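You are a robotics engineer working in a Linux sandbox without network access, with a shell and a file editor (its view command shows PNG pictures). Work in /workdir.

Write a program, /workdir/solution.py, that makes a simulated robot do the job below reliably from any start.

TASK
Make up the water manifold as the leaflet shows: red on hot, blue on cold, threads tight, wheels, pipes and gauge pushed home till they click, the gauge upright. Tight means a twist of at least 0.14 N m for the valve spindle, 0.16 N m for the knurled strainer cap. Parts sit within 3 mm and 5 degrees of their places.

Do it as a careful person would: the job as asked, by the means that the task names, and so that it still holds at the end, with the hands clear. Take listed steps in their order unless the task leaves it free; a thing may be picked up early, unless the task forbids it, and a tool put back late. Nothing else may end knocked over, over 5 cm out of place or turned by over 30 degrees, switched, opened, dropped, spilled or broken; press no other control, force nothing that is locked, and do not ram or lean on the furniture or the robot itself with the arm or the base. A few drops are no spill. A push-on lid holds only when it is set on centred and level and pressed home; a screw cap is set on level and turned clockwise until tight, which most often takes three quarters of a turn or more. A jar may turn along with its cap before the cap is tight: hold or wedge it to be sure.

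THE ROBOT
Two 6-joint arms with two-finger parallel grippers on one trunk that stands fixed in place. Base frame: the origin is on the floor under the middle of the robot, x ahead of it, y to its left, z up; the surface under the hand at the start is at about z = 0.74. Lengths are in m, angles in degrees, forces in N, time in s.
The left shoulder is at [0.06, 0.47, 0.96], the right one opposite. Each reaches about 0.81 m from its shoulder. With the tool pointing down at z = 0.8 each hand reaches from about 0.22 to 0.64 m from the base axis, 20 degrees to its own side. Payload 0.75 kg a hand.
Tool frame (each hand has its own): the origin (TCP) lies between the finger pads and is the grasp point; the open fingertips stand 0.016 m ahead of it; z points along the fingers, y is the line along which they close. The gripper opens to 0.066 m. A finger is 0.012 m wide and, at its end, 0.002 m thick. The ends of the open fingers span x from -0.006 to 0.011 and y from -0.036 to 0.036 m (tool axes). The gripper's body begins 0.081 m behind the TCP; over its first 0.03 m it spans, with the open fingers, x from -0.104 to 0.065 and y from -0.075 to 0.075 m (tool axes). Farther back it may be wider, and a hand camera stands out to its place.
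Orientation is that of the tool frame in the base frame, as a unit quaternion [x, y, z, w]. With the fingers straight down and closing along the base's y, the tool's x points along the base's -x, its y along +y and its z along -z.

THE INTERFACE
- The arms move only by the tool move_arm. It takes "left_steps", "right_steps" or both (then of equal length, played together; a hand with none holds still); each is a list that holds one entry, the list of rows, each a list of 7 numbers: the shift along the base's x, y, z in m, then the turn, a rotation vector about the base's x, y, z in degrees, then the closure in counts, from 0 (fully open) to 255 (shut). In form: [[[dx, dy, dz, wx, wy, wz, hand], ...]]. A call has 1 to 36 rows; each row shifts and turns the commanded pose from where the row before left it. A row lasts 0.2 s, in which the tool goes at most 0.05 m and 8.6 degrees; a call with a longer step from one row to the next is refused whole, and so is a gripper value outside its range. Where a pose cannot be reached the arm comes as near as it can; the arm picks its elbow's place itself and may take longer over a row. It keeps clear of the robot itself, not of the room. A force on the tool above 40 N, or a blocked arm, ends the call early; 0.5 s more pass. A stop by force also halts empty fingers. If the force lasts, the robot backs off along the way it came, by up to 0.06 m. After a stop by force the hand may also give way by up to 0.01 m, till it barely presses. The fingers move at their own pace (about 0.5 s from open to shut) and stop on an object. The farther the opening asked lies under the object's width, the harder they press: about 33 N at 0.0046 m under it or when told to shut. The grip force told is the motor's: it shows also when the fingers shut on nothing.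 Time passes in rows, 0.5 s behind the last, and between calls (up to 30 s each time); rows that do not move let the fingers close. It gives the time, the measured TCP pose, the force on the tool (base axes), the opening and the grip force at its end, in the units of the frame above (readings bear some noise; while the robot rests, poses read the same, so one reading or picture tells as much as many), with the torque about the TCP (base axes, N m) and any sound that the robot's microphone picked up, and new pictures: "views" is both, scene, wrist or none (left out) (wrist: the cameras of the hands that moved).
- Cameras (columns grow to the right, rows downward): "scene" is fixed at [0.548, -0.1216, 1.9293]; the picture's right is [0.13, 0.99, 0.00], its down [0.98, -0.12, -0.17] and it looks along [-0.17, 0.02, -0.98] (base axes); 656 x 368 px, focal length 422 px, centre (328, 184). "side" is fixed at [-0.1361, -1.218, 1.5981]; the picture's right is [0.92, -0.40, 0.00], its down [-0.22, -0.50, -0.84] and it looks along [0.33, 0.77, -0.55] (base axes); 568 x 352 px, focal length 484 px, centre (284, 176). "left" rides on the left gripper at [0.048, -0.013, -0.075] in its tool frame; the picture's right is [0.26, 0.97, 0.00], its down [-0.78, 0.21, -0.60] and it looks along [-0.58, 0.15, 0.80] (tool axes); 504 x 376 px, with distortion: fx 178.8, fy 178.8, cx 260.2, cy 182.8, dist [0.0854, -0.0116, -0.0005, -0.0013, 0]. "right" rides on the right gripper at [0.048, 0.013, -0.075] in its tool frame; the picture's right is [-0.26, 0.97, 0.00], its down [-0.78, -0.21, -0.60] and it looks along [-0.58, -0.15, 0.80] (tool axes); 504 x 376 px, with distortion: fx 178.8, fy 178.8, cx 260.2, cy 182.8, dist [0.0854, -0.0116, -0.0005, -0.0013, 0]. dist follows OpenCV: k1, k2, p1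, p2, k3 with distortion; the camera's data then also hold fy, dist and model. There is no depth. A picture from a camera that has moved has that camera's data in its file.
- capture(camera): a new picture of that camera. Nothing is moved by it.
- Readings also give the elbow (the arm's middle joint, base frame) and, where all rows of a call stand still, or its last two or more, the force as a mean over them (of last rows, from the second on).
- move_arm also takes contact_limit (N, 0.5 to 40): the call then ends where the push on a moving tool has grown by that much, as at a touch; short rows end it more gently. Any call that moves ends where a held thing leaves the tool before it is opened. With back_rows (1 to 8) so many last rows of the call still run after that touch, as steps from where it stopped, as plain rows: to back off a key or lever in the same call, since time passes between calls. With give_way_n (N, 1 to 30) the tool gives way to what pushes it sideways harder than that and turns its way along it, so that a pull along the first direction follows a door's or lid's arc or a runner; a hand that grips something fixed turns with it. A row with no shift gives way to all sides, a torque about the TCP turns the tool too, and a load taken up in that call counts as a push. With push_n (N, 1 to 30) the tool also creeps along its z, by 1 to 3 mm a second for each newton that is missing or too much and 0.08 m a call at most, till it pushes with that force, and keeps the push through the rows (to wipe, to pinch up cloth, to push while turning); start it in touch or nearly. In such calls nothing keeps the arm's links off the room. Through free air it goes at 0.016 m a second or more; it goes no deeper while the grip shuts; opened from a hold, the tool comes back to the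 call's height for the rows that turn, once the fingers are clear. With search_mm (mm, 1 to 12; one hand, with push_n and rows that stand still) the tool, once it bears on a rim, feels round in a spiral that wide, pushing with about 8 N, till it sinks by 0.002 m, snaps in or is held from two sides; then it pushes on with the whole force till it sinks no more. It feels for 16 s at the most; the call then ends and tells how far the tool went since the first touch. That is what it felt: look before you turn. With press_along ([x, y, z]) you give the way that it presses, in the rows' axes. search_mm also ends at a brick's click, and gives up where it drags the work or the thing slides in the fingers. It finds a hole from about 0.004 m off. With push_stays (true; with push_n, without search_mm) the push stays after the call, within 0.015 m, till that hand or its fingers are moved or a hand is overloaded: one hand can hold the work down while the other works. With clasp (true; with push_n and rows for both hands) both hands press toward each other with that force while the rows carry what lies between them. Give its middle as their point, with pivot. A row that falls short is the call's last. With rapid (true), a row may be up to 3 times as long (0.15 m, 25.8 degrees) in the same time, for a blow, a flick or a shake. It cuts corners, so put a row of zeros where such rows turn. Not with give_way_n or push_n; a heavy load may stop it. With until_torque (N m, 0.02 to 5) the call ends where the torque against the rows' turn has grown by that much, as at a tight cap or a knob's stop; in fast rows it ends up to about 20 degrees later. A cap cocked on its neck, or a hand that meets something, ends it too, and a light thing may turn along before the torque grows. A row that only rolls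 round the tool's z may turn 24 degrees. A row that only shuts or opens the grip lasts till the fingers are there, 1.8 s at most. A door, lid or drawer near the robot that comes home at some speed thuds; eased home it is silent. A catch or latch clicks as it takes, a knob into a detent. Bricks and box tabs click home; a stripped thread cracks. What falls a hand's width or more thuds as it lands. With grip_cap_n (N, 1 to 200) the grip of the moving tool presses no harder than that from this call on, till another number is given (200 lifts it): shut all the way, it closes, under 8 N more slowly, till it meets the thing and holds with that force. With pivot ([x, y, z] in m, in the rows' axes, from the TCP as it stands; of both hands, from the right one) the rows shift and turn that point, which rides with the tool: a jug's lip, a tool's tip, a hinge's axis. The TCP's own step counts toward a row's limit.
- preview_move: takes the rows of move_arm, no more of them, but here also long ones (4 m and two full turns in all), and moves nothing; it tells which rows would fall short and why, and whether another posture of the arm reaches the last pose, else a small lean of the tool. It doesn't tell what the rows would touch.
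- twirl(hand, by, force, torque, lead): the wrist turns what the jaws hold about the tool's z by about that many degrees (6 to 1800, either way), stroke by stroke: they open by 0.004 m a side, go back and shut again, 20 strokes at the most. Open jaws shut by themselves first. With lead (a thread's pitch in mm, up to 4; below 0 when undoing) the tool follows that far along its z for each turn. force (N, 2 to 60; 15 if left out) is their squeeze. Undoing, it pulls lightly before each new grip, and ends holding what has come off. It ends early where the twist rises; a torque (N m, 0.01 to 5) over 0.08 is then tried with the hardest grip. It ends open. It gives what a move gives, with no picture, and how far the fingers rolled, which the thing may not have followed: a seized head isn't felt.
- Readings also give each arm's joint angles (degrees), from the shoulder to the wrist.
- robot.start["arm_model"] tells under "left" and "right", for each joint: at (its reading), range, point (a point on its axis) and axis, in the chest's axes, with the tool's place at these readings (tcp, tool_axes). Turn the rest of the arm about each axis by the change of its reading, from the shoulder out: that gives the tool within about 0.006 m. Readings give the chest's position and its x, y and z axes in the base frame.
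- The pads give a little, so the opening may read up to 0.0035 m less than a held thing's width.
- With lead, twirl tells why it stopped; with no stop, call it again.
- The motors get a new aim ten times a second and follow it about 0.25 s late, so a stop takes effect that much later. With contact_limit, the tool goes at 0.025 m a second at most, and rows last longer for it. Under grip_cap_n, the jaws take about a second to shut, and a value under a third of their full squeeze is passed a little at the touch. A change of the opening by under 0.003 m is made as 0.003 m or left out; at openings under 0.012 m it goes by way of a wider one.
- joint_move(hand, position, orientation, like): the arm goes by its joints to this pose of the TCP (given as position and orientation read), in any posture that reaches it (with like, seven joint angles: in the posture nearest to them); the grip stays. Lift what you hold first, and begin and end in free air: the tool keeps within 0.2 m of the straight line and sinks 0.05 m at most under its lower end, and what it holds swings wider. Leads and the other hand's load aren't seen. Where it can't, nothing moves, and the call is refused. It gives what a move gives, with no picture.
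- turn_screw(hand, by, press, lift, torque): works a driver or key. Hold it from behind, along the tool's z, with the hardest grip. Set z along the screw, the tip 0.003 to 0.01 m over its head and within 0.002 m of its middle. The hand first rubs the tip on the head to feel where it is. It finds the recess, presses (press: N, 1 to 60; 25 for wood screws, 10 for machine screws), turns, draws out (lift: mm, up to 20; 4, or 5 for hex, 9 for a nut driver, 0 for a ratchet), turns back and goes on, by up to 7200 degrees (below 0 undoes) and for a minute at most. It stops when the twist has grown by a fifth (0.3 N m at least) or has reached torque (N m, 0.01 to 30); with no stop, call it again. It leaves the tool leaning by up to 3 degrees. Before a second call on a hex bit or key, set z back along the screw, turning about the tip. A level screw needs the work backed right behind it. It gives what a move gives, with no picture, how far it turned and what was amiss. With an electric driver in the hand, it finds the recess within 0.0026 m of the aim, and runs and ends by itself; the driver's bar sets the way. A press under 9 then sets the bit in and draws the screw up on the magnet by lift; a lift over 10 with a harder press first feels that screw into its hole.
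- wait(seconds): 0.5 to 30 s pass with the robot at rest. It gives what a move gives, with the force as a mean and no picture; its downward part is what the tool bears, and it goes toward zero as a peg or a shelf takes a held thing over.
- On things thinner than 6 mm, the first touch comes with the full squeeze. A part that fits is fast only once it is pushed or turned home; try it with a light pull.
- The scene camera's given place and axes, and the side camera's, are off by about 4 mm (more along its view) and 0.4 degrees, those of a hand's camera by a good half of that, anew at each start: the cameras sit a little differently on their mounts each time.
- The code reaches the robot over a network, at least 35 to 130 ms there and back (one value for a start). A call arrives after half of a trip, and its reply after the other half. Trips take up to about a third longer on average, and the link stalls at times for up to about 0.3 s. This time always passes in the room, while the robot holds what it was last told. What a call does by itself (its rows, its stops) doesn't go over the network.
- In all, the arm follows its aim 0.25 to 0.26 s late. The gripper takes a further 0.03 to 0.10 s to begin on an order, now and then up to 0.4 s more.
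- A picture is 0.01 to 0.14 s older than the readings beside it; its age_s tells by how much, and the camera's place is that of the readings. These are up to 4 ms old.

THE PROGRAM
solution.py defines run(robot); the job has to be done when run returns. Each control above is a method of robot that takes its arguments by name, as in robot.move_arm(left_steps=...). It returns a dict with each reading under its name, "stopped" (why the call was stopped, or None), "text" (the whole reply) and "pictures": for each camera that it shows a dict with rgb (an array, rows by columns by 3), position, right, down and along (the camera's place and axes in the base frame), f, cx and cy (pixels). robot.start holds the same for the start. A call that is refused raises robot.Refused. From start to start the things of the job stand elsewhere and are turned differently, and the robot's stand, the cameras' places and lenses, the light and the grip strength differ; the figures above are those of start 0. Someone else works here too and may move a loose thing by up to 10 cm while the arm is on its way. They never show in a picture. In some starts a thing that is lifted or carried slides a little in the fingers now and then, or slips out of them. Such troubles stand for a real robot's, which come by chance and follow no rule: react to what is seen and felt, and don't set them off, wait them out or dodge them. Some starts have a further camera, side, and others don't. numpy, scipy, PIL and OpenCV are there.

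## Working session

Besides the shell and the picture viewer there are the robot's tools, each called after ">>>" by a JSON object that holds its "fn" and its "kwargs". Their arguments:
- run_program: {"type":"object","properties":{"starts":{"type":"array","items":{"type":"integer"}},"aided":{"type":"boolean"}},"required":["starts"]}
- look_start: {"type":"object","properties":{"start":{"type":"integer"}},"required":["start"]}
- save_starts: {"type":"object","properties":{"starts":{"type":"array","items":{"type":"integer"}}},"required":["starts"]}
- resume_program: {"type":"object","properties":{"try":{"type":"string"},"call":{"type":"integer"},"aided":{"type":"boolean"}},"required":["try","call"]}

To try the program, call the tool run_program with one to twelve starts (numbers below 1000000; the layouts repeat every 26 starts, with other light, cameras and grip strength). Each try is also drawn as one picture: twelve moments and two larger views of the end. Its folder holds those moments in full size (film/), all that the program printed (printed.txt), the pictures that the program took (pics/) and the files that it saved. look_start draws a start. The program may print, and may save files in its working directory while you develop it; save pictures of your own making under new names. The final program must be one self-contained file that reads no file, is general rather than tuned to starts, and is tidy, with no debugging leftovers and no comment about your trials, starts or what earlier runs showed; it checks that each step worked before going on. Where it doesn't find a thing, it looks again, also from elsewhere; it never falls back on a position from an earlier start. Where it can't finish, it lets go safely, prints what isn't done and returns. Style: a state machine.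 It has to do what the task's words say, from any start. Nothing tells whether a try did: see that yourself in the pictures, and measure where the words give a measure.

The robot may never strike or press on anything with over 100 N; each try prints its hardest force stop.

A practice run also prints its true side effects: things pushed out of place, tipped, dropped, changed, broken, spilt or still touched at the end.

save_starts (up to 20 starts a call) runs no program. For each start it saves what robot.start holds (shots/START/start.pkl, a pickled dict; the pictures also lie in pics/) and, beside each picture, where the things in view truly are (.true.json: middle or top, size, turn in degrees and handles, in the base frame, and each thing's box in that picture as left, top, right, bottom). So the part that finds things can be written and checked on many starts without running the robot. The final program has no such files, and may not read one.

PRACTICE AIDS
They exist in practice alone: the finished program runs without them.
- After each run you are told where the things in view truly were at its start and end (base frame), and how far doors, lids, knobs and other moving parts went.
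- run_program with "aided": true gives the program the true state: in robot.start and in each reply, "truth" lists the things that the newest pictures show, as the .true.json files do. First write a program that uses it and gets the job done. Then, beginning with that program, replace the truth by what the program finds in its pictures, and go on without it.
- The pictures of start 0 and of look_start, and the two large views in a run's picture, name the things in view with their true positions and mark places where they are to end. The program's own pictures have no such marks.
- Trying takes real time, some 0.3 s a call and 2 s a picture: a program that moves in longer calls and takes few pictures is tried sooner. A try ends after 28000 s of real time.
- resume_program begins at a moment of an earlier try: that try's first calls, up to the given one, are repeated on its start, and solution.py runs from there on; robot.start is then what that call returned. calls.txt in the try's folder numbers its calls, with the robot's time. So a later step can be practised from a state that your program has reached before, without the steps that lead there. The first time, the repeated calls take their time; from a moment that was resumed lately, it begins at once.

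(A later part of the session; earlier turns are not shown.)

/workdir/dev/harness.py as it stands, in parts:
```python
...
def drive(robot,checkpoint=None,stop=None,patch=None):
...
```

```bash
cd /workdir; sed -n 1,30p src/m9_states.py; sed -n '75,$p' src/m9_states.py
```

```text
# ---------------------------------------------------------------- the state machine

MOST_EFFORT, MOST_RESCUES, MOST_SHOVES = 20, 10, 30
AWKWARD = 9
COCKED = 15 * DEG
TWIST_YIELD = 0.6
NUDGES = np.array([[0, 0], [0, 0], [1.5, 0], [-1.5, 0], [0, 0], [0, 1.5], [0, -1.5], [3, 0], [-3, 0],
                   [1.5, 1.5], [-1.5, -1.5], [1.5, -1.5], [-1.5, 1.5]]) * MM
SWEEP = lattice([0.33, 0.47, 0.62], np.arange(-0.58, 0.5, 0.15), [TABLE_Z + 0.015])


class Fitter:
    """Each state is a method that does one step, checks it and gives the next state."""

    def __init__(self, robot):
        self.robot, self.hands = robot, Hands(robot)
        self.bench = self.job = self.fitting = self.plan = self.part = self.awkward = self.mouth = self.failed = None
        self.last_place = STAGE
        self.unswept, self.wary = [], False
        self.mishaps = self.shoves = 0
        self.rescues = Counter()

    def run(self):
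        state = self.set_up
        while state:
            state = self.step(state)
        undone = [job.name for job in self.bench.jobs if not job.done] if self.bench else ['the manifold was not found']
        print('Not done: ' + ', '.join(undone) if undone else 'The manifold is made up.')

    def step(self, state):
    @property
    def fallen(self):
        """A part that is not found in its usual rest may have tumbled."""
        return self.bench.missing() if self.wary else ()

    def observe(self, view):
        """Brings the loose parts up to date with what a hand's camera shows."""
        bench, search, eye = self.bench, Search(view, self.bench), view.pose.p
        found = search.parts(bench.wanted(), 0.25, self.fallen)
        for part in [part for part in bench.loose if search.plain(part)]:
            if part.sure and not any(seen.kind is part.kind and norm(seen.middle - part.middle) < 12 * MM
                                     for seen in found):
                bench.loose.remove(part)
            elif not part.sure and all(norm(eye - old) > 0.03 for old in part.looked_from):
                part.looked_from.append(eye)
        bench.note(found)

    def scout(self):
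        """Looks closely at the likeliest places, then at all others, till every part is surely found."""
        bench, missing = self.bench, self.bench.missing()
        leads = [part for part in bench.loose if not part.sure
                 and len(part.looked_from) < (part.score > SURE) + 2 * (part.kind in missing)]
        if leads:
            lead = max(leads, key=lambda part: part.score - 0.2 * len(part.looked_from))
            view = self.hands.view_of(lead.middle, 25, lead.looked_from)
            if not view:
                bench.loose.remove(lead)
        elif not self.wary:
            self.wary = True
            return self.survey if missing else self.scout
        elif missing and self.unswept:
            view = self.hands.view_of(self.unswept.pop(0), 20, [])
        else:
            bench.loose = [part for part in bench.loose if part.sure]
            bench.rack = bench.rack or [cradle_under(part) for part in bench.loose if part.kind.shape is PIPE]
            return self.choose
        if view:
            self.observe(view)
        return self.scout

    # Fetching a part

    def choose(self):
        """Takes up the leaflet's next step and plans how to fetch a part for it.

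        A part that later steps would shut in is fetched first, and laid ready if it is not yet due.
        """
        bench = self.bench
        jobs = [job for step in bench.steps for job in sorted(step, key=lambda job: job.effort // 4)
                if not job.done and job.effort < MOST_EFFORT]
        job = self.job = next((job for job in jobs if not job.after or job.after.done), None)
        if not job:
            return self.finish
        if job.pose:
            return self.inspect
        for kind, first in {later.kind: later for later in reversed(jobs) if not later.pose}.items():
            for part in bench.candidates(kind):
                if self.rescues[kind] < MOST_RESCUES and gets_shut_in(bench, part):
                    self.rescues[kind] += 1
                    if self.plan_for(first, [part]):
                        return self.close_in
        job.effort += 1
        if self.plan_for(job, bench.candidates(job.kind)):
            return self.close_in
        print(f'choose: no {job.kind.name} can be taken')
        job.effort += 3
        bench.loose = [part for part in bench.loose if part.kind is not job.kind]
        return self.survey

    def plan_for(self, job, parts):
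        """Plans to fetch one of the parts for the job or, where all lie awkwardly, a pipe to shove one with."""
        bench, due = self.bench, job is self.job
        if due and job.kind is GAUGES:
            self.orient_gauge()
        self.fitting, self.awkward = self.fitting_costs(job), None
        self.plan = plan_fetch(bench, parts, self.fitting, due)
        if self.plan.cost <= AWKWARD + 6 or self.shoves >= MOST_SHOVES:
            return self.plan
        for part in parts:
            if pick_cost(part, bench.terrain(part)) > AWKWARD:
                pipes = [pipe for kind in PIPES.values() for pipe in bench.candidates(kind) if pipe is not part]
                costs = stick_costs(bench, part)
                plan = plan_fetch(bench, pipes, costs) if min(map(np.min, costs.values())) < 40 else None
                if plan:
                    self.plan, self.fitting, self.awkward = plan, costs, part
                    break
        return self.plan

    def fitting_costs(self, job):
        terrain = self.bench.terrain()
        return {side: fitting_costs(side, job, self.bench.manifold, terrain) for side in SIDES}

    def orient_gauge(self):
        for part in self.bench.loose:
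            used = []
            while part.kind is GAUGES and not is_tumbled(GAUGES, part.pose) and len(used) < 3:
                view = self.hands.view_of(part.pose.apply(Z * 45 * MM), 10, used)
                if not view:
                    break
                seen = Search(view, self.bench).refine(GAUGES, part.pose, 6 * MM, [0])
                dial = read_dial(view, seen.pose) if seen.sure else None
                if dial:
                    part.pose = dial
                if dial or not seen.sure:
                    break

    def close_in(self):
        """Brings the hand over the chosen part and sees that it lies as planned."""
        hands, bench, plan = self.hands, self.bench, self.plan
        planned, self.last_place = plan.part, plan.part.middle
        bench.failed_grips.append(planned.pose @ plan.grasp)
        hands.travel(plan.side, plan.q, plan.opening)
        self.observe(hands.look())
        self.part = bench.lying_near(planned, 8 * MM)
        if self.part and angle_between(self.part.pose.axis, planned.pose.axis) > 12 * DEG:
            self.part = None
        bench.loose = [part for part in bench.loose if part.sure or part is self.part]
        if not self.part:
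            print(f'close_in: the {planned.kind.name} is not where it was')
            return self.survey if bench.missing() else self.choose
        tool = self.as_planned(self.part.pose) @ plan.grasp
        if (bench.terrain(self.part).slack(tool, plan.opening) < LEAST_SLACK - 1.6 * MM).any():
            return self.choose
        hands.arm.go(tool.shifted(way_back(tool) * 0.025))
        return self.pick

    def as_planned(self, pose):
        """The part's pose with the spin about its axis that the plan reckoned with."""
        planned = self.plan.part.pose
        return Pose(pose.p, shortest_turn(planned.axis, pose.axis) @ planned.R)

    def pick(self):
        hands, plan, part = self.hands, self.plan, self.part
        near = Search(hands.look(), self.bench).refine(part.kind, part.pose, 3 * MM, [0], known=True)
        seen = near.pose if near.score > 0.3 else part.pose
        pose = self.as_planned(seen)
        self.bench.loose.remove(part)
        self.bench.loose.append(Part(part.kind, seen, part.score, False))
        hands.seize(part.kind, seen if len(part.kind.spins) > 1 else pose, pose @ plan.grasp, plan.width)
        hands.rise(0.04)
        hands.check_hold()
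        self.bench.loose.pop()
        self.bench.failed_grips.pop()
        if not plan.direct or not hands.held.seen:
            return self.lay
        return self.shove if self.awkward else self.insert

    def shove(self):
        """Shoves the part that lies awkwardly along the bench, with the held pipe as a stick, till it lies well."""
        hands, bench, held = self.hands, self.bench, self.hands.held
        near = [part for part in bench.loose if part.sure and part.kind is self.awkward.kind
                and norm(part.middle - self.awkward.middle) < 0.06]
        cost, part = max(((pick_cost(part, bench.terrain(part)), part) for part in near),
                         key=lambda pair: pair[0], default=(0, None))
        plan = Choice()
        if cost > AWKWARD - 1 and self.shoves < MOST_SHOVES:
            terrain = bench.terrain(part)
            plan = plan_shove(held.arm.side, held.place, shoves(part, terrain), terrain, bench.terrain())
        self.shoves += 1
        if plan.cost >= cost:
            self.fitting = self.fitting_costs(next(job for job in bench.jobs if job.kind is held.kind and not job.pose))
            return self.lay
        hands.travel(plan.side, plan.q)
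        seen = Search(hands.check_hold(), bench).refine(part.kind, part.pose, 6 * MM, [0])
        tool = held.tool_for(plan.start.shifted((seen.middle - part.middle) * (seen.score > 0.4)))
        held.arm.go(tool.shifted(Z * 0.015))
        held.arm.arrive(tool, Z, 2 * MM)
        bench.loose.remove(part)
        bench.loose.append(plan.end)
        way = [plan.move * t for t in np.linspace(0, 1, 13)[1:]] + [0.9 * plan.move + Z * h for h in (0, 0.015, 0.035)]
        held.arm.follow([tool.shifted(shift) for shift in way], gain=0)
        self.awkward, used = plan.end, []
        while len(used) < 3 and part.kind in bench.missing():
            view = hands.view_of(plan.end.middle, 15, used)
            if not view:
                break
            self.observe(view)
        if part.kind not in bench.missing():
            bench.loose = [part for part in bench.loose if part.sure]
        return self.shove

    def lay(self):
        """Sets the held part down where it can be taken with a better grip."""
        hands, bench, held = self.hands, self.bench, self.hands.held
        kind, plan = held.kind, Choice()
        staging = Staging(kind, bench.forecast(kind), self.fitting, held.tumbled)
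        for tip in (0, 8, -8, 20, -20, 40, -40, 70, -70):
            if plan.cost > (tip / 8) ** 2 + 20:
                plan = cheapest([plan, staging.plan(held.arm.side, held.place, held.width, tip)])
        if not plan:
            raise Trouble(f'there is no place to lay the {kind.name}')
        hands.travel(plan.side, plan.q)
        self.observe(hands.check_hold())
        bench.loose = [part for part in bench.loose if part.sure or part.score > SURE]
        if bench.terrain().clearance(plan.pose.apply(kind.shape.corners) + Z * 5 * MM).min() < 0:
            raise Trouble(f'the place for the {kind.name} is taken')
        bench.loose.append(Part(kind, plan.pose, 1.0, False))
        tool = held.tool_for(plan.let_go)
        held.arm.go(tool.shifted(way_back(tool) * 0.015))
        held.arm.arrive(tool.shifted(Z * 2 * MM), Z, 2 * MM)
        held.arm.press([tool] * 2, -1.5 * Z, pad_point())
        hands.release()
        self.last_place = plan.pose.p
        return self.scout

    # Fitting it

    def insert(self):
        """Brings the held part over its seat and sets it in as deep as it goes without a thread or a click."""
        hands, bench, job, held = self.hands, self.bench, self.job, self.hands.held
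        arm, kind = held.arm, job.kind
        cost, q = seating_costs(arm.side, job, bench.manifold, bench.terrain(), held.place.inv()[None])
        cost = cost[0] + spin_costs(kind)
        if not np.isfinite(cost.min()):
            return self.lay
        hands.travel(arm.side, q[0, cost.argmin()])
        for height in (12, 5):
            seat, mouth = hands.align(job)
            arm.go(mouth.shifted(seat.axis * height * MM), step=0.008)
        clicks = arm.clicks
        for nudge in NUDGES:
            hands.offer(job, nudge)
            for harder, short in ((True, 2 * MM), (False, 4 * MM)):
                seat, self.mouth = hands.align(job)
                inside = seat.inv() @ held.pose
                depth = -inside.p[2] if norm(inside.p[:2]) < 6 * MM else 0
                job.locked = kind.fixing == 'click' and arm.clicks > clicks
                if not job.locked and angle_between(inside.axis, Z) > COCKED:
                    raise Trouble(f'the {job.name} has tipped in the fingers')
                if job.locked or depth > kind.entry - short:
                    job.pose = job.at(np.clip(depth, kind.entry - 2 * MM, kind.home), heading(inside.R[:, 0]))
                    return self.push if kind.fixing == 'click' else self.let_go
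                if not harder or depth < 2 * MM:
                    break
                hands.sink(self.mouth, seat.axis, kind.entry + 1 * MM, 8, 20)
            clear = arm.tool.shifted(seat.axis * (5 * MM - inside.p[2]))
            arm.go(clear, step=0.005)
            if (clear.p - arm.tool.p) @ seat.axis > 5 * MM:
                print(f'insert: the {job.name} has caught in its seat')
                job.pose = job.at(kind.entry)
                return self.let_go
        raise Trouble(f'the {job.name} does not go in')

    def let_go(self):
        self.hands.release()
        return self.screw if self.job.kind.fixing == 'thread' else self.inspect

    def push(self):
        """Presses the part home, till it clicks if it is one that does."""
        hands, job = self.hands, self.job
        clicks, axis = hands.arm.clicks, (self.bench.manifold @ job.seat).axis
        try:
            if not job.locked:
                hands.sink(self.mouth, axis, job.kind.home + 8 * MM, 5, 29 if job.kind.fixing else 14)
        finally:
            job.locked = job.locked or hands.arm.clicks > clicks
        if job.locked:
            job.pose = job.at(job.kind.home, heading((job.seat.inv() @ job.pose).R[:, 0]))
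        return self.let_go

    def regrip(self):
        """Takes hold of a part that stands in its seat but is not home."""
        hands, bench, job = self.hands, self.bench, self.job
        part, terrain = Part(job.kind, bench.manifold @ job.pose, 1.0, True), bench.terrain(job)
        plan = plan_direct(part, terrain, dict.fromkeys(SIDES, 0))
        if not plan:
            raise Trouble(f'there is no room to take hold of the {job.name}')
        hands.travel(plan.side, plan.q, plan.opening)
        manifold = bench.calibration.locate(hands.look(), bench.assembly()[1:])
        pose, seat = manifold @ job.pose, manifold @ job.seat
        tool = pose @ plan.grasp
        hands.arm.go(tool.shifted(way_back(tool) * 0.025))
        hands.seize(job.kind, pose, tool, plan.width)
        self.mouth = hands.arm.tool.shifted(seat.p - pose.p)
        return self.push

    def screw(self):
        """Turns the part stroke by stroke till it has resisted in two grips running."""
        hands, job, kind = self.hands, self.job, self.job.kind
        plan, centre = hands.straddle(job, (180, 120, 60))
        depth = -(job.seat.inv() @ job.pose).p[2]
        turned, resisted = 0.0, 0
        while resisted < 2 and turned < 5 * 2 * np.pi:
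            angle, tight = hands.stroke(kind, plan, centre)
            hands.arm.grip(plan.opening)
            turned, resisted = turned + angle, resisted + 1 if tight else 0
            sunk = np.clip(kind.home - depth, 0, PITCH * angle / (2 * np.pi))
            depth, centre = depth + sunk, centre - Z * sunk
            job.pose = job.at(depth)
            if resisted < 2:
                hands.unwind(plan, centre, angle)
        job.locked = resisted == 2
        hands.rise(0.045)
        return self.inspect

    def twist(self):
        """Turns the gauge in its seat till its dial stands upright."""
        hands, job = self.hands, self.job
        askew = wrap(heading(job.pose.R[:, 0]) - DIAL_UPRIGHT) / DEG
        plan, centre = hands.straddle(job, [np.clip(askew / TWIST_YIELD, -90, 90)])
        arm = hands.arm
        arm.grip(0, grip_cap_n=200)
        angles = np.linspace(0, plan.span, int(abs(plan.span) / (4 * DEG)) + 2)[1:]
        arm.press(list(stroke_tools(centre, plan.start - angles, plan.lean, plan.roll)), -3 * Z, pad_point())
        hands.release()
        return self.inspect

    def inspect(self):
        """Looks whether the part stands home in its seat."""
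        hands, bench, job, kind = self.hands, self.bench, self.job, self.job.kind
        job.effort += 2
        used, pose = [], None
        while not pose and len(used) < 3:
            target = (bench.manifold @ job.pose).apply(kind.waist.centre)
            view = hands.view_of(target, 25 if kind is GAUGES else 55, used)
            if not view:
                break
            manifold = bench.calibration.locate(view, bench.assembly()[1:])
            others = [(shape, manifold @ bench.manifold.inv() @ at) for shape, at in bench.assembly(job)]
            fit = find_seated(view, job, manifold, others)
            if fit.score > 0.48:
                pose = read_dial(view, fit.pose) if kind is GAUGES else fit.pose
        if not pose:
            print(f'inspect: the {job.name} is not in its seat')
            job.pose, job.locked = None, False
            return self.survey
        inside = (manifold @ job.seat).inv() @ pose
        depth, spin = -inside.p[2], heading(inside.R[:, 0])
        job.pose = job.at(depth, spin)
        if job.effort >= MOST_EFFORT:
            return self.choose
        if (kind.fixing and not job.locked) or depth < kind.home - 3 * MM:
            job.locked = False
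            return self.screw if kind.fixing == 'thread' else self.regrip
        if kind is GAUGES and abs(wrap(spin - DIAL_UPRIGHT)) > 2.5 * DEG:
            return self.twist
        job.pose, job.done = job.at(kind.home, spin), True
        print(f'{job.name}: done')
        return self.choose

    # When a step fails, and at the end

    def recover(self):
        """Gets the hand free after a failed step and decides where to take the work up again."""
        hands, job, held = self.hands, self.job, self.hands.held
        if not self.bench:
            return self.set_up
        if held and not job.pose:
            held.troubles += 1
            seat = self.bench.manifold @ job.seat
            inside = seat.local(held.pose.p)
            at_seat = norm(inside[:2]) < 8 * MM and inside[2] < 10 * MM
            if not held.gone and held.troubles <= (2 if at_seat else 4):
                if at_seat:
                    hands.arm.go(hands.arm.tool.shifted(seat.axis * (15 * MM - inside[2])), step=0.005)
                else:
                    hands.rise(0.02)
                return self.insert if self.failed == self.insert and held.troubles == 1 else self.lay
            if at_seat and held.kind is job.kind:
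                job.pose = job.at(job.kind.entry)
        if hands.arm:
            self.last_place = hands.arm.tool.p
            hands.release()
        if min(map(self.bench.calibration.seen_count, SIDES)) < 3:
            return self.calibrate
        return self.inspect if job and job.pose and not job.done else self.survey

    def finish(self):
        if self.hands.held:
            self.hands.release()
        self.hands.park()


def run(robot):
    Fitter(robot).run()
```

```bash
cd /workdir; python - <<'E'
import glob,os,json,cv2,numpy as np
R='runs/046_start1039/pics/'
fs=sorted((int(os.path.basename(f).split('_')[0]),f) for f in glob.glob(R+'*.png'))
print([ '%d%s'%(n,os.path.basename(f).split('_')[1][0]) for n,f in fs if n<1250])
E
grep -n "SPINDLE =" -A4 src/m3_shape.py; cat src/m5_parts.py; sed -n '/^def find_seated/,/^def read_dial/p;/^def find_held/,/^def /p' src/m6_find.py
```

```text
['0l', '0r', '0s', '0s', '3s', '5l', '9l', '13l', '17l', '23l', '29l', '34l', '39r', '42r', '47r', '49r', '52r', '57r', '63r', '65s', '67l', '70l', '72l', '76r', '79r', '84l', '86l', '91r', '96r', '98r', '102r', '107r', '109r', '119r', '122r', '136r', '139r', '142r', '147l', '149l', '154l', '157l', '167l', '172r', '174r', '179r', '186r', '201r', '205r', '213r', '217r', '228r', '231r', '236r', '238r', '245r', '249r', '251r', '253r', '258r', '267l', '441l', '447l', '452l', '628l', '632l', '805l', '809l', '820l', '826l', '830r', '835l', '1005l', '1010l', '1181l', '1185l', '1199l', '1204r', '1206r', '1211r', '1213r', '1223r', '1228r', '1230r', '1235r', '1238r', '1240r', '1242r']
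139:SPINDLE = Shape([Solid(0.8, 12, 8.9, shows='foot side', tint='brass'),
140-                 Solid(12, 27, polygon(6, 13.8, 30), tint='steel'),
141-                 Solid(27, 32, 7.7, shows='side top', tint='steel'),
142-                 Solid(32, 45.6, 3.4, shows='side top', tint='brass')], 1.5)
143-WHEEL = Shape([Solid(5, 19.3, polygon(8, 18.85, 22.5), shows='foot top', tint='paint'),
# ---------------------------------------------------------------- the parts and the leaflet's steps

SPINS = np.radians(np.arange(0, 360, 15))
PITCH = 2 * MM
DIAL_UPRIGHT = -90 * DEG


def pad_point(tip=8):
    """The point between the pads, in the tool frame, that lies this many mm from the fingertips."""
    return np.array([2.5, 0, 16 - tip]) * MM


class Waist:
    """Where the fingers can take a part: at height z, `tip` mm from their ends, up to a lean from its axis."""

    def __init__(self, z, width, tip=8, cost=0.0, lean=180, endwise=False):
        self.centre, self.width, self.pad = Z * z * MM, width * MM, pad_point(tip)
        self.cost, self.lean, self.endwise = cost, lean * DEG, endwise

    def grips(self, axes, costs):
        return Grips(Pose(self.centre - axes @ self.pad, axes), self.width, self.cost + costs)


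class Grips:
    """Tool poses in a part's frame, the width that the fingers shut on, and what each pose costs."""

    def __init__(self, grasps, width, costs):
        self.grasps, self.width, self.costs = grasps, width, costs


class Kind:
    """A sort of part.

    rests: (tilt, height of its middle) for each way it can be laid down, the usual one first.
    falls: the same for other ways in which it may end up after a fall.
    waists: the first serves to fit it, at the given leans and rolls of the hand; the others only to move it.
    entry, home: how deep it goes before it needs a thread or a click, and how deep it ends.
    spins: the turns about its axis that look different.
    socket: a radius within the hole at its lower end and one on the rim, where its outline is alike at both ends.
    """

    def __init__(self, name, shape, rests, waists, leans, entry, home, fixing=None, paint=None, squeeze=200,
                 spins=(0,), rolls=(0, 180), falls=(), socket=None):
        self.name, self.shape, self.rests, self.falls = name, shape, rests, list(falls)
        self.waists, self.waist = waists, waists[0]
        self.entry, self.home, self.fixing, self.squeeze = entry * MM, home * MM, fixing, squeeze
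        self.spins, self.socket = np.radians(spins), socket
        lean, roll, azimuth = lattice(np.radians(leans), np.radians(rolls), SPINS).T
        self.grips = self.waist.grips(tool_axes(azimuth, lean, roll), 1.0 * (roll != roll[0]))
        tints = sorted({s.tint for s in shape.solids if s.tint})
        cores = [np.vstack([s.core() for s in shape.solids if s.tint == tint]) for tint in tints]
        self.patches = [(paint if tint == 'paint' else tint, core[::1 + len(core) // 40])
                        for tint, core in zip(tints, cores)]
        self.coloured = np.vstack([points for _, points in self.patches])

    def resting(self, rest, places, yaws):
        return Pose(places + Z * rest[1] * MM, rot_z(yaws) @ rot_x(rest[0] * DEG)) @ Pose(-self.shape.middle)


SPINDLES = Kind('spindle', SPINDLE, [(90, 12), (0, 23)],
                [Waist(20, 25), Waist(21, 25, 5, 1.5), Waist(40, 6.8, 5, 3, lean=100), Waist(5, 17.8, 4, 4),
                 Waist(23, 45.5, 4, 3, endwise=True)],
                range(15, 66, 5), 6, 12.5, 'thread', spins=(0, -15, 15, 30))
WHEELS = {paint: Kind(f'{paint} wheel', WHEEL, [(0, 11), (90, 18)], [Waist(13, 36.5), Waist(15.5, 36.5, 5, 2)],
                      range(15, 56, 5), 9, 12.5, 'click', paint, spins=(0, -15, 15), falls=[(50, 18)], socket=(2, 9))
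          for paint in ('red', 'blue')}
STRAINERS = Kind('strainer', STRAINER, [(0, 27.5), (90, 11.5)], [Waist(48, 22), Waist(38, 22)],
                 range(15, 51, 5), 29, 39.7, squeeze=20)
CAPS = Kind('cap', CAP, [(0, 13), (90, 19.7)], [Waist(17, 38.5), Waist(13, 38.5)],
            range(15, 51, 5), 9.5, 14.7, 'thread', socket=(9, 16))
GAUGES = Kind('gauge', GAUGE, [(0, 22.5), (53.5, 17.7), (90, 24.8)], [Waist(36, 48.6), Waist(39, 48.6, 6, 1.5)],
              range(15, 56, 5), 9, 14, 'click', falls=[(180, 22.5)])
PIPES = {paint: Kind(f'{paint} pipe', PIPE, [(90, 12)], [Waist(95, 20), Waist(50, 15, 6, 1, lean=140)],
                     range(55, 91, 5), 14, 17.3, 'click', paint, rolls=(180,), falls=[(90, 24)])
         for paint in ('red', 'blue')}
STEM_TOP, STRAINER_PROUD = 111.5, 104.5
COLLAR = {SPINDLES: 25.5 * MM, CAPS: 17 * MM, GAUGES: 36 * MM}


class Job:
    """One part to be fitted. Its seat is the mouth that the part goes into, in the manifold's frame."""

    def __init__(self, name, kind, mouth, axes=np.eye(3), after=None):
        self.name, self.kind, self.after = name, kind, after
        self.seat = Pose(np.array(mouth) * MM, axes)
        self.pose = None
        self.locked = self.done = False
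        self.effort = 0

    def at(self, depth, spin=0.0):
        return self.seat @ Pose(-Z * np.asarray(depth)[..., None], rot_z(spin))


def leaflet_steps(manifold):
    """The leaflet's steps. Within a step the middle of the bench comes first, so the hands work over bare seats."""
    valves = sorted(zip(range(1, 5), VALVE_Y, ('red', 'red', 'blue', 'blue')),
                    key=lambda valve: abs(manifold.apply(Y * valve[1] * MM)[1]))
    spindles = [Job(f'spindle {n}', SPINDLES, (0, y, BOSS_TOP)) for n, y, _ in valves]
    wheels = [Job(f'{paint} wheel {n}', WHEELS[paint], (0, y, STEM_TOP), after=spindle)
              for (n, y, paint), spindle in zip(valves, spindles)]
    strainer = Job('strainer', STRAINERS, (0, STRAINER_Y, STRAINER_TOP))
    cap = Job('strainer cap', CAPS, (0, STRAINER_Y, STRAINER_PROUD), after=strainer)
    gauge = Job('gauge', GAUGES, (0, GAUGE_Y, BOSS_TOP))
    pipes = [Job(f'{paint} pipe {n}', PIPES[paint], (OUTLET_X, y, BAR_Z), TOWARD_ROBOT) for n, y, paint in valves]
    return [spindles, wheels, [strainer], [cap], [gauge], pipes]


def is_tumbled(kind, pose):
    return abs(angle_between(pose.axis, Z) / DEG - kind.rests[0][0]) > 30


class Part:
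    """A loose part. It is sure once a hand's camera has seen it from near."""

    def __init__(self, kind, pose, score, sure):
        self.kind, self.pose, self.score, self.sure = kind, pose, score, sure
        self.looked_from = []

    @property
    def middle(self):
        return self.pose.apply(self.kind.shape.middle)

    def overlaps(self, other):
        return self.kind.shape.depth(self.pose.local(other.pose.apply(other.kind.coloured))) > 2 * MM


def cradle_under(pipe):
    """The piece of the rack that a pipe lies in."""
    return CRADLE, Pose([*pipe.pose.p[:2], TABLE_Z + 14 * MM], pipe.pose.R)


class Bench:
    """What is known to stand on the bench."""

    def __init__(self, calibration):
        self.calibration = calibration
        self.steps = leaflet_steps(calibration.manifold)
        self.jobs = sum(self.steps, [])
        self.board = self.table = None
        self.leaflet, self.rack, self.loose, self.failed_grips = [], [], [], []

    @property
    def manifold(self):
        return self.calibration.manifold

    def assembly(self, without=None):
        fitted = [(job.kind.shape, self.manifold @ job.pose) for job in self.jobs if job.pose and job is not without]
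        return [(MANIFOLD, self.manifold)] + fitted

    def things(self, without=None):
        loose = [(part.kind.shape, part.pose) for part in self.loose if part is not without]
        fixed = [(shape, pose) for shape, pose in ((BOARD, self.board), (BRINK, self.table)) if pose]
        return self.assembly(without) + self.leaflet + self.rack + fixed + loose

    def terrain(self, without=None):
        return Terrain(self.things(without), self.failed_grips)

    def dropped(self, places):
        """The places, brought down onto the table, the board or the manifold's plate."""
        height = np.zeros(places.shape[:-1])
        for pose, shape, rim in ((self.manifold, MANIFOLD, 4 * MM), (self.board, BOARD, 0)):
            if pose:
                base, xy = shape.solids[0], pose.local(places)[..., :2]
                height[((xy > base.outline.min(0) - rim) & (xy < base.outline.max(0) + rim)).all(-1)] = base.z1
        return places * [1, 1, 0] + Z * (TABLE_Z + height)[..., None]

    def wanted(self):
        return Counter(job.kind for job in self.jobs if not job.pose)

    def missing(self):
        """The kinds of which fewer parts are surely found than are still to be fitted."""
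        return self.wanted() - Counter(part.kind for part in self.loose if part.sure)

    def candidates(self, kind):
        """The loose parts of this kind that are best seen, as many as are wanted."""
        parts = [part for part in self.loose if part.kind is kind]
        return sorted(parts, key=lambda part: -part.score)[:self.wanted()[kind]]

    def lying_near(self, part, within):
        """The well-seen loose part of this one's kind that lies nearest to it, if there is one."""
        parts = [other for other in self.loose if other.kind is part.kind and other.score > 0.35
                 and norm(other.middle - part.middle) < within]
        return min(parts, key=lambda other: norm(other.middle - part.middle), default=None)

    def forecast(self, kind, without=None):
        """The terrain as it will be when the last part of this kind is due."""
        last = max(i for i, job in enumerate(self.jobs) if job.kind is kind)
        fitted = [(job.kind.shape, self.manifold @ job.at(job.kind.home)) for job in self.jobs[:last]]
        return Terrain(self.things(without) + fitted)

    def note(self, found):
        """Enters newly seen parts in place of what was known to lie there, unless that is the surer.

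        The rack is known only by its pipes, so its pieces move with what is learnt of them.
        """
        for part in found:
            rivals = [old for old in self.loose if norm((old.middle - part.middle)[:2]) < 20 * MM]
            if any(old.sure and old.kind is not part.kind and old.overlaps(part) for old in self.loose):
                continue
            if part.sure or not any(old.sure or old.score > part.score for old in rivals):
                part.looked_from = [eye for old in rivals for eye in old.looked_from]
                self.loose = [old for old in self.loose if old not in rivals] + [part]
            if part.sure and part.kind.shape is PIPE:
                self.rack = [cradle_under(part) if norm(pose.apply(PIPE.middle) - part.middle) < 22 * MM
                             else (shape, pose) for shape, pose in self.rack]
def find_held(view, kind, expected, others):
    """The fit of a part in the fingers, where it may have slid or pivoted."""
    tool, shape, maps = view.tool, kind.shape, edge_maps(view, 1.2)
    pad = tool.apply(pad_point())
    poses = [(expected @ Pose(R=rot_z(spin))).turned(to_matrix(tool.R[:, 1] * pivot * DEG), pad)
             for spin in kind.spins for pivot in range(-30, 31, 6)]
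    shifts = lattice(np.arange(-12, 13, 1.5), [0], np.arange(-12, 13, 1.5)) * MM @ tool.R.T
    starts = likeliest(view, maps, shape, poses, shifts, others,
                       lambda moved: -5 * np.linalg.norm(moved.p - expected.p, axis=1))
    doubt = doubt_of([2, 2, 2], [3, 4, 3], tool.R)
    kept = fit_edges([view], shape, expected, doubt, (3, 2, 1.5, 1, 1, 1), others)
    slid = max((fit_edges([view], shape, start, doubt, (2, 1.5, 1, 1), others) for start in starts),
               key=lambda fit: fit.score, default=kept)
    return slid if slid.score > kept.score + 0.06 else kept


def steadied(pose, gripped, shape, eye):
def find_seated(view, job, manifold, others):
    """The fit of the job's part in its seat, at whatever depth it stands."""
    kind, seat = job.kind, manifold @ job.seat
    poses = [manifold @ job.pose @ Pose(R=rot_z(spin)) for spin in kind.spins]
    shifts = np.arange(-8, 8.1, 1)[:, None] * MM * seat.axis
    starts = likeliest(view, edge_maps(view, 1.0), kind.shape, poses, shifts, others, lambda moved: 0)
    doubt = doubt_of([1, 1, 3], [1.5, 1.5, 6], seat.R)
    return max((fit_edges([view], kind.shape, start, doubt, (2, 1.5, 1, 1), others) for start in starts),
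               key=lambda fit: fit.score, default=Fit(None))


def dial_marks():
    """Points on the needle, and on all that is printed on the dial, in the gauge's frame."""
    rays = np.array([[np.cos(a), np.sin(a)] for a in np.radians([225, 157.5, 90, 22.5, -45])])
    needle = np.arange(2, 17)[:, None] * rays[0]
    ticks = np.vstack([r * rays for r in (17.5, 18.2, 19, 19.7, 20.4)])
    figures = np.vstack([11.7 * rays + shift for shift in polygon(4, 1.2)] + [lattice(range(-5, 6, 2), [-14])])
    return raised(needle, 45.1) * MM, raised(np.vstack([needle, ticks, figures]), 45.1) * MM


def read_dial(view, pose):
```

View /tmp/a.png

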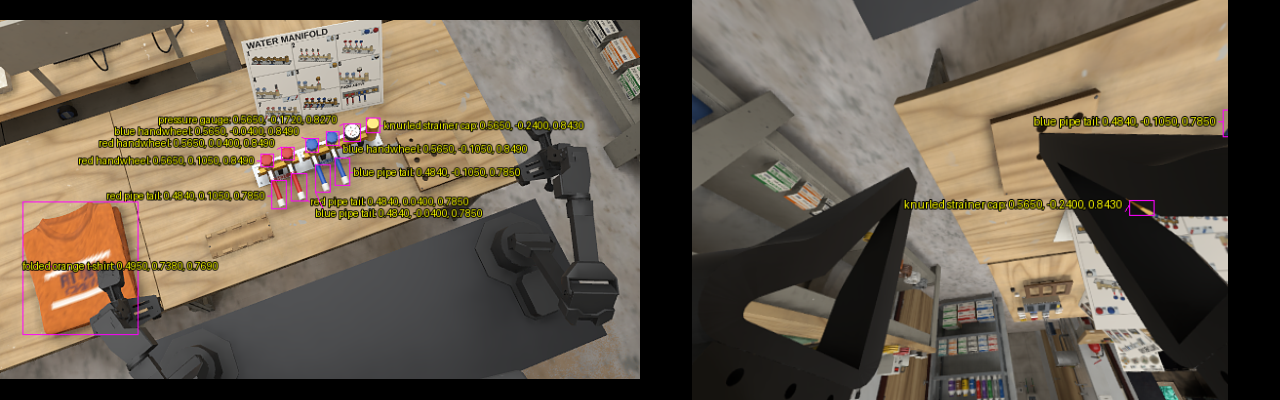

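```bash
cd /workdir; python - <<'E'
import glob,os,json,cv2,numpy as np
R='runs/046_start1039/pics/'
ims=[]
for n in [217,228,231,236,238,245,249,251,253,258,267,447,820,826,1199]:
    f=glob.glob(R+'%03d_*.png'%n)[0]; im=cv2.imread(f)
    c=im[90:290,150:380]; c=cv2.resize(c,None,fx=1.35,fy=1.35,interpolation=cv2.INTER_CUBIC); cv2.putText(c,os.path.basename(f)[:-4],(2,14),0,.5,(0,255,255)); ims.append(c)
g=np.vstack([np.hstack(ims[i:i+5]) for i in range(0,15,5)]); cv2.imwrite('/tmp/a.png',g)
E
```

```text
(no output)
```

View /tmp/a.png

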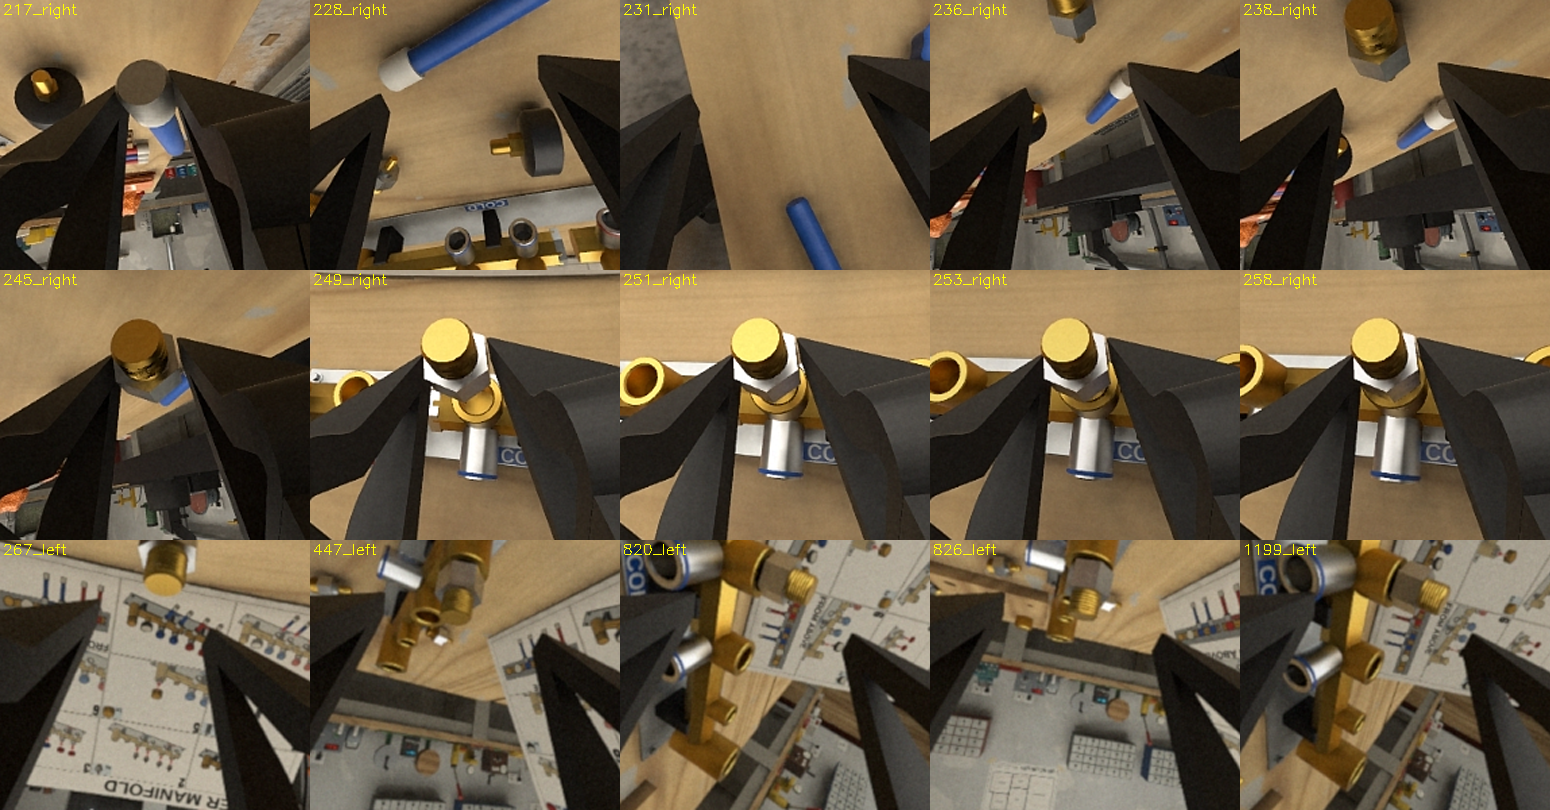

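```bash
cd /workdir; cat > exp/part.py <<'E'
import os
os.environ['OMP_NUM_THREADS']=os.environ['OPENBLAS_NUM_THREADS']='1'
from harness import *
def run(robot):
    drive(robot,stop=lambda F:F.statename=='screw')
E
./build.sh exp/part.py; sed -n '1,/^def find_held/p' src/m6_find.py | sed -n '/^class Search/,$p'; sed -n '/^def steadied/,/^def find_seated/p' src/m6_find.py
```

```text
class Search:
    """Looks for loose parts in one view: by their colours first, then by their edges."""

    def __init__(self, view, bench):
        self.view, self.bench, self.others = view, bench, bench.assembly() + view.carried
        self.edges, self.tints = edge_maps(view, 1.0), tint_maps(view)
        known = clouds_of(MANIFOLD.solids[1:], bench.manifold)
        for shape, pose in self.others[1:] + bench.leaflet + [(BRINK, bench.table.shifted(-Z * 12 * MM))]:
            known += clouds_of(shape.solids, pose)
        if view.tool:
            known += [view.tool.apply((FINGER_SKIN + Y * view.opening / 2) * [1, sign, 1]) for sign in (1, -1)]
        hidden = cover(view, known, 1)
        hidden[[0, -1]] = hidden[:, [0, -1]] = True
        self.tints['steel'][cover(view, clouds_of(MANIFOLD.solids[:1], bench.manifold), 1)] = UNKNOWN
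        for tint in self.tints.values():
            tint[hidden] = UNKNOWN

    def shares(self, kind, poses):
        return [self.view.lookup(self.tints[tint], poses.apply(points)).mean(-1) for tint, points in kind.patches]

    def colour(self, kind, poses):
        return np.prod(self.shares(kind, poses), 0) ** (1 / len(kind.patches))

    def seeds(self, kind, rest, places):
        """The few poses at these places whose colours match best, and stand out from what is around them."""
        tinted = np.maximum.reduce([self.tints[tint] for tint, _ in kind.patches])
        up = Z * kind.resting(rest, 0 * Z, 0).apply(kind.coloured).mean(0)
        places = places[self.view.lookup(cv2.dilate(tinted, disc(4)), places + up) > UNKNOWN + 0.1]
        yaws = np.radians(np.arange(0, 360 if rest[0] % 180 else 1, 10 if kind.shape is PIPE else 20))
        scores = np.array([self.colour(kind, kind.resting(rest, places, yaw)) for yaw in yaws])
        halo = raised(polygon(12, np.abs(kind.shape.corners[:, 0]).max() + 14 * MM), 0)
        around = self.view.lookup(tinted, (places + up)[:, None] + halo).mean(1)
        rank, found = (scores.max(0) > UNKNOWN + 0.03) * (scores.max(0) - 0.7 * around), []
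        while len(rank) and rank.max() > 0.2 and len(found) < (10 if kind.shape is SPINDLE else 5):
            k = rank.argmax()
            found.append(kind.resting(rest, places[k], yaws[scores[:, k].argmax()]))
            rank[np.linalg.norm(places - places[k], axis=1) < 0.02] = 0
        return found

    def refine(self, kind, pose, reach, turns, propped=False, known=False):
        """The part that matches best within that reach of the pose and at these turns from it.

        A propped part may rest on something else, at another height and tilt. A known part is told by its edges,
        even where its colours are in the shade.
        """
        view, shape, middle = self.view, kind.shape, pose.apply(kind.shape.middle)
        distance = norm(middle - view.pose.p)
        steps = np.linspace(-reach, reach, 2 * int(reach * view.focal[0] / distance) + 3)
        poses = [pose.turned(rot_z(turn * DEG), middle) for turn in turns]
        doubts = [(1.0, doubt_of([3, 3, 1.5 if shape is PIPE else 0.7], [0.7, 0.7, 6]), (2, 1.5, 1, 1))]
        doubts += [(0.85, doubt_of(6, 10), (3, 3, 2, 2, 1.5, 1, 1))] * (propped and distance < NEAR)
        found = Part(kind, pose, 0.0, False)
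        for start in likeliest(view, self.edges, shape, poses, lattice(steps, steps, [0]), self.others,
                               lambda moved: 0.5 * self.colour(kind, moved), 2 + len(poses) // 9):
            for weight, doubt, spreads in doubts:
                fit = fit_edges([view], shape, start, doubt, spreads, self.others)
                shown = min(view.shows(fit.pose.apply(points)).mean() for _, points in kind.patches)
                share = min(1.0, 0.3 + shown, fit.count / (0.6 * len(shape.edges(start.local(view.pose.p)))))
                colour = max(self.colour(kind, fit.pose), UNKNOWN * (known and fit.score > 0.55))
                score = weight * fit.score * np.sqrt(colour * share)
                if score > found.score and self.possible(fit.pose.apply(shape.corners)):
                    found = Part(kind, fit.pose, float(score), False)
        clear = distance < NEAR and view.framed(found.pose.apply(shape.corners)).mean() > 0.95
        if clear and shape is WHEEL:
            found.score *= 1 - 2.5 * self.spill(found)
        clear = clear and (not kind.socket or self.check_ends(found))
        found.sure = bool(clear and found.score > SURE and max(self.shares(kind, found.pose)) > UNKNOWN + 0.05)
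        return found

    def possible(self, corners):
        return corners[:, 2].min() > TABLE_Z - 6 * MM and MANIFOLD.depth(self.bench.manifold.local(corners)) < 5 * MM

    def spill(self, part):
        """The share of the part's surroundings that has its colour too."""
        clouds = clouds_of(part.kind.shape.solids, part.pose)
        around = cover(self.view, clouds, 5) & ~cover(self.view, clouds, 2)
        return float((self.tints[part.kind.patches[0][0]][around] > UNKNOWN).sum() / (around.sum() + 1))

    def check_ends(self, part):
        """Turns the part over if its socket is at the other end; gives whether it shows which end that is."""
        view, pose, middle = self.view, part.pose, part.kind.shape.middle
        facing = unit(pose.local(view.pose.p) - middle)[2]
        face = middle * (1 + np.sign(facing))
        hole, rim = (pose.apply(face + raised(polygon(12, r * MM), 0)) for r in part.kind.socket)
        if abs(facing) < 0.25 or not view.shows(hole, self.others).all():
            return False
        hole, rim = (view.sample(view.project(points)[None])[0].sum(1) for points in (hole, rim))
        if (hole.min() < 0.6 * np.median(rim)) != (facing < 0):
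            part.pose = pose @ Pose(2 * middle, rot_x(np.pi))
        return True

    def turns(self, kind, pose):
        if abs(pose.axis[2]) > 0.7:
            return kind.spins / DEG
        if kind.shape is PIPE:
            return [-5, 0, 5, 175, 180, 185]
        return range(-60, 61, 20) if kind is STRAINERS else range(0, 360, 20 if self.view.tool else 30)

    def plain(self, part):
        """Whether the part would show well in this view."""
        others = self.others + [(other.kind.shape, other.pose) for other in self.bench.loose
                                if other.sure and other is not part]
        points = part.pose.apply(part.kind.coloured)
        return norm(part.middle - self.view.pose.p) < NEAR and self.view.shows(points, others).mean() > 0.8

    def parts(self, kinds, least, fallen):
        """The parts of these kinds that score at least so much; those of the fallen kinds may lie any way up."""
        places, known = bench_places(4 * MM), [part for part in self.bench.loose if part.kind in kinds]
        if self.view.tool:
            places = places[np.linalg.norm(places - self.view.pose.p, axis=1) < FAR]
            known = [part for part in known if norm(part.middle - self.view.pose.p) < FAR]
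        on_table = (self.bench.table.local(places)[:, :2] > 10 * MM).all(1)
        places = self.bench.dropped(places[on_table & self.view.framed(places)])
        seeds = [(part.kind, part.pose, part.sure) for part in known]
        for kind in kinds:
            for rest in kind.rests + kind.falls if kind in fallen else kind.rests[:1]:
                seeds += [(kind, seed, False) for seed in self.seeds(kind, rest, places)]
        found = [self.refine(kind, seed, 6 * MM, self.turns(kind, seed), kind in fallen, sure)
                 for kind, seed, sure in seeds]
        kept, taken = [], np.zeros(self.view.rgb.shape[:2], bool)
        for part in sorted(found, key=lambda p: -p.score * (1.3 if p.kind.shape is PIPE else 1)
                           * (0.85 if is_tumbled(p.kind, p.pose) else 1)):
            own = cover(self.view, clouds_of(part.kind.shape.solids, part.pose))
            if part.score > least and own.any() and taken[own].mean() < 0.45:
                kept.append(part)
                taken |= own
        return kept


def find_table(view, manifold):
    """The table's corner on the near right, where its wood ends on the way out from the manifold."""
    plan = Plan(view, TABLE_Z, (0.15, BENCH_LOW[1]), (manifold.p[0] + 0.1, manifold.p[1] + 0.2), 3 * MM)
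    grey = plan.view_of(view.image.mean(2))
    other = (plan.view_of(tint_maps(view)['steel']) > 0.5) | (grey < 0.4 * np.median(grey[plan.valid]))
    corner = []
    for axis, limit in ((0, manifold.p[0] - 0.1), (1, manifold.p[1] - 0.42)):
        along = plan.points[..., axis].mean(1 - axis)
        share = (other & plan.valid).sum(1 - axis) / (plan.valid.sum(1 - axis) + 1)
        corner.append(along[(share > 0.7) & (along < limit)].max(initial=along[0]))
    return Pose([*corner, TABLE_Z])


def find_board(view, manifold):
    """The drilled board's pose from the overhead picture: its dark holes first, then its edges."""
    places = bench_places(3 * MM)
    holes = places[:, None] + np.array([s.frame.p + Z * s.z1 for s in BOARD.solids[1:]]) @ manifold.R.T
    grey = cv2.blur(cv2.cvtColor(view.rgb, cv2.COLOR_RGB2GRAY), (3, 3))
    darkness = view.lookup(1 - grey / (cv2.medianBlur(grey, 15) + 1.0), holes)
    pose = Pose(places[np.clip(darkness, 0, 0.4).sum(1).argmax()], manifold.R)
    fit = fit_edges([view], BOARD, pose, doubt_of([5, 5, 0.1], [0.1, 0.1, 2]))
    return fit.pose if fit.score > 0.2 else None


def find_leaflet(view, manifold):
    """A wedge that holds the leaflet, which stands behind the manifold and leans away from it."""
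    plan = Plan(view, TABLE_Z, (manifold.p[0] + 0.05, BENCH_LOW[1] + 0.1), (1.0, BENCH_HIGH[1]), 3 * MM)
    paper = plan.view_of(tint_maps(view)['steel']) > 0.3
    paper = cv2.morphologyEx(paper.astype(np.uint8), cv2.MORPH_OPEN, disc(2))
    paper = cv2.morphologyEx(cv2.morphologyEx(paper, cv2.MORPH_CLOSE, disc(3)), cv2.MORPH_OPEN, disc(11))
    for sheet in sorted(plan.blobs(paper > 0, 0.008), key=lambda blob: norm(blob.mean(0) - manifold.p))[:1]:
        hull = sheet[ConvexHull(sheet[:, :2]).vertices]
        sides = np.roll(hull, -1, 0) - hull
        foot = sides[np.argmax(-sides[:, 1] * (np.abs(sides[:, 0]) < 0.6 * np.abs(sides[:, 1])))]
        axes = rot_z(heading(foot) + np.pi / 2)
        hem = sheet @ axes
        hem = hem[hem[:, 0] < hem[:, 0].min() + 0.05]
        low, high = hem.min(0), hem.max(0)
        wedge = Solid(0, (high[1] - low[1]) / MM, np.array([[0., 0], [130, -265], [200, 0]]), axes=ALONG_BAR)
        return [(Shape([wedge], 500), Pose(axes @ low, axes))]
    return []


def find_held(view, kind, expected, others):
def steadied(pose, gripped, shape, eye):
    """A picture tells least along its line of sight; there the part is taken to stand where it was gripped."""
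    middle = pose.apply(shape.middle)
    sight, weight = unit(middle - eye), np.linalg.inv(doubt_of([0.6, 0.6, 2], 1, pose.R)[:3, :3])
    shift = sight @ weight @ (gripped.apply(shape.middle) - middle) / (sight @ weight @ sight + (1.5 * MM) ** -2)
    return pose.shifted(sight * np.clip(shift, -2.5 * MM, 2.5 * MM))


def find_seated(view, job, manifold, others):
```

>>> {"fn": "run_program", "kwargs": {"starts": [1039]}}

```text
start 1039: the program ran to its end; ended at 371 s after 227 calls; force stops 0; side effects: none; picture: runs/047_start1039/film.png
truly, at the start (base frame, m): mesh strainer middle [0.421, -0.401, 0.787], turned -109.0 degrees; valve spindle middle [0.309, -0.368, 0.752], turned -165.0 degrees; red handwheel middle [0.586, 0.316, 0.751], turned -124.0 degrees; red pipe tail middle [0.387, 0.287, 0.754], turned -90.0 degrees; valve spindle middle [0.438, -0.101, 0.752], turned -138.0 degrees; red handwheel middle [0.579, 0.471, 0.751], turned 169.0 degrees; red pipe tail middle [0.387, 0.381, 0.754], turned -90.0 degrees; valve spindle middle [0.636, -0.128, 0.752], turned 120.0 degrees; blue handwheel middle [0.427, 0.122, 0.751], turned -16.0 degrees; blue pipe tail middle [0.387, 0.237, 0.754], turned -90.0 degrees; valve spindle middle [0.475, -0.185, 0.752], turned 115.0 degrees; blue handwheel middle [0.516, 0.259, 0.751], turned -105.0 degrees; blue pipe tail middle [0.387, 0.335, 0.754], turned -90.0 degrees; knurled strainer cap middle [0.488, -0.418, 0.773], turned -79.0 degrees; pressure gauge middle [0.644, -0.054, 0.763], turned -9.0 degrees
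truly, at the end (base frame, m): mesh strainer middle [0.421, -0.401, 0.787], turned -109.0 degrees; valve spindle middle [0.309, -0.368, 0.752], turned -165.0 degrees; red handwheel middle [0.586, 0.316, 0.751], turned -124.0 degrees; red pipe tail middle [0.387, 0.287, 0.754], turned -90.0 degrees; valve spindle middle [0.565, 0.01, 0.834], turned 148.0 degrees; red handwheel middle [0.579, 0.471, 0.751], turned 169.0 degrees; red pipe tail middle [0.387, 0.381, 0.754], turned -90.0 degrees; valve spindle middle [0.629, -0.212, 0.752], turned 76.0 degrees; blue handwheel middle [0.427, 0.122, 0.751], turned -16.0 degrees; blue pipe tail middle [0.356, -0.164, 0.75], turned -152.0 degrees; valve spindle middle [0.475, -0.185, 0.752], turned 115.0 degrees; blue handwheel middle [0.516, 0.259, 0.751], turned -105.0 degrees; blue pipe tail middle [0.387, 0.335, 0.754], turned -90.0 degrees; knurled strainer cap middle [0.488, -0.418, 0.773], turned -79.0 degrees; pressure gauge middle [0.411, 0.021, 0.765], turned 11.0 degrees; leaflet middle [0.811, 0.018, 0.873], turned -95.0 degrees
```

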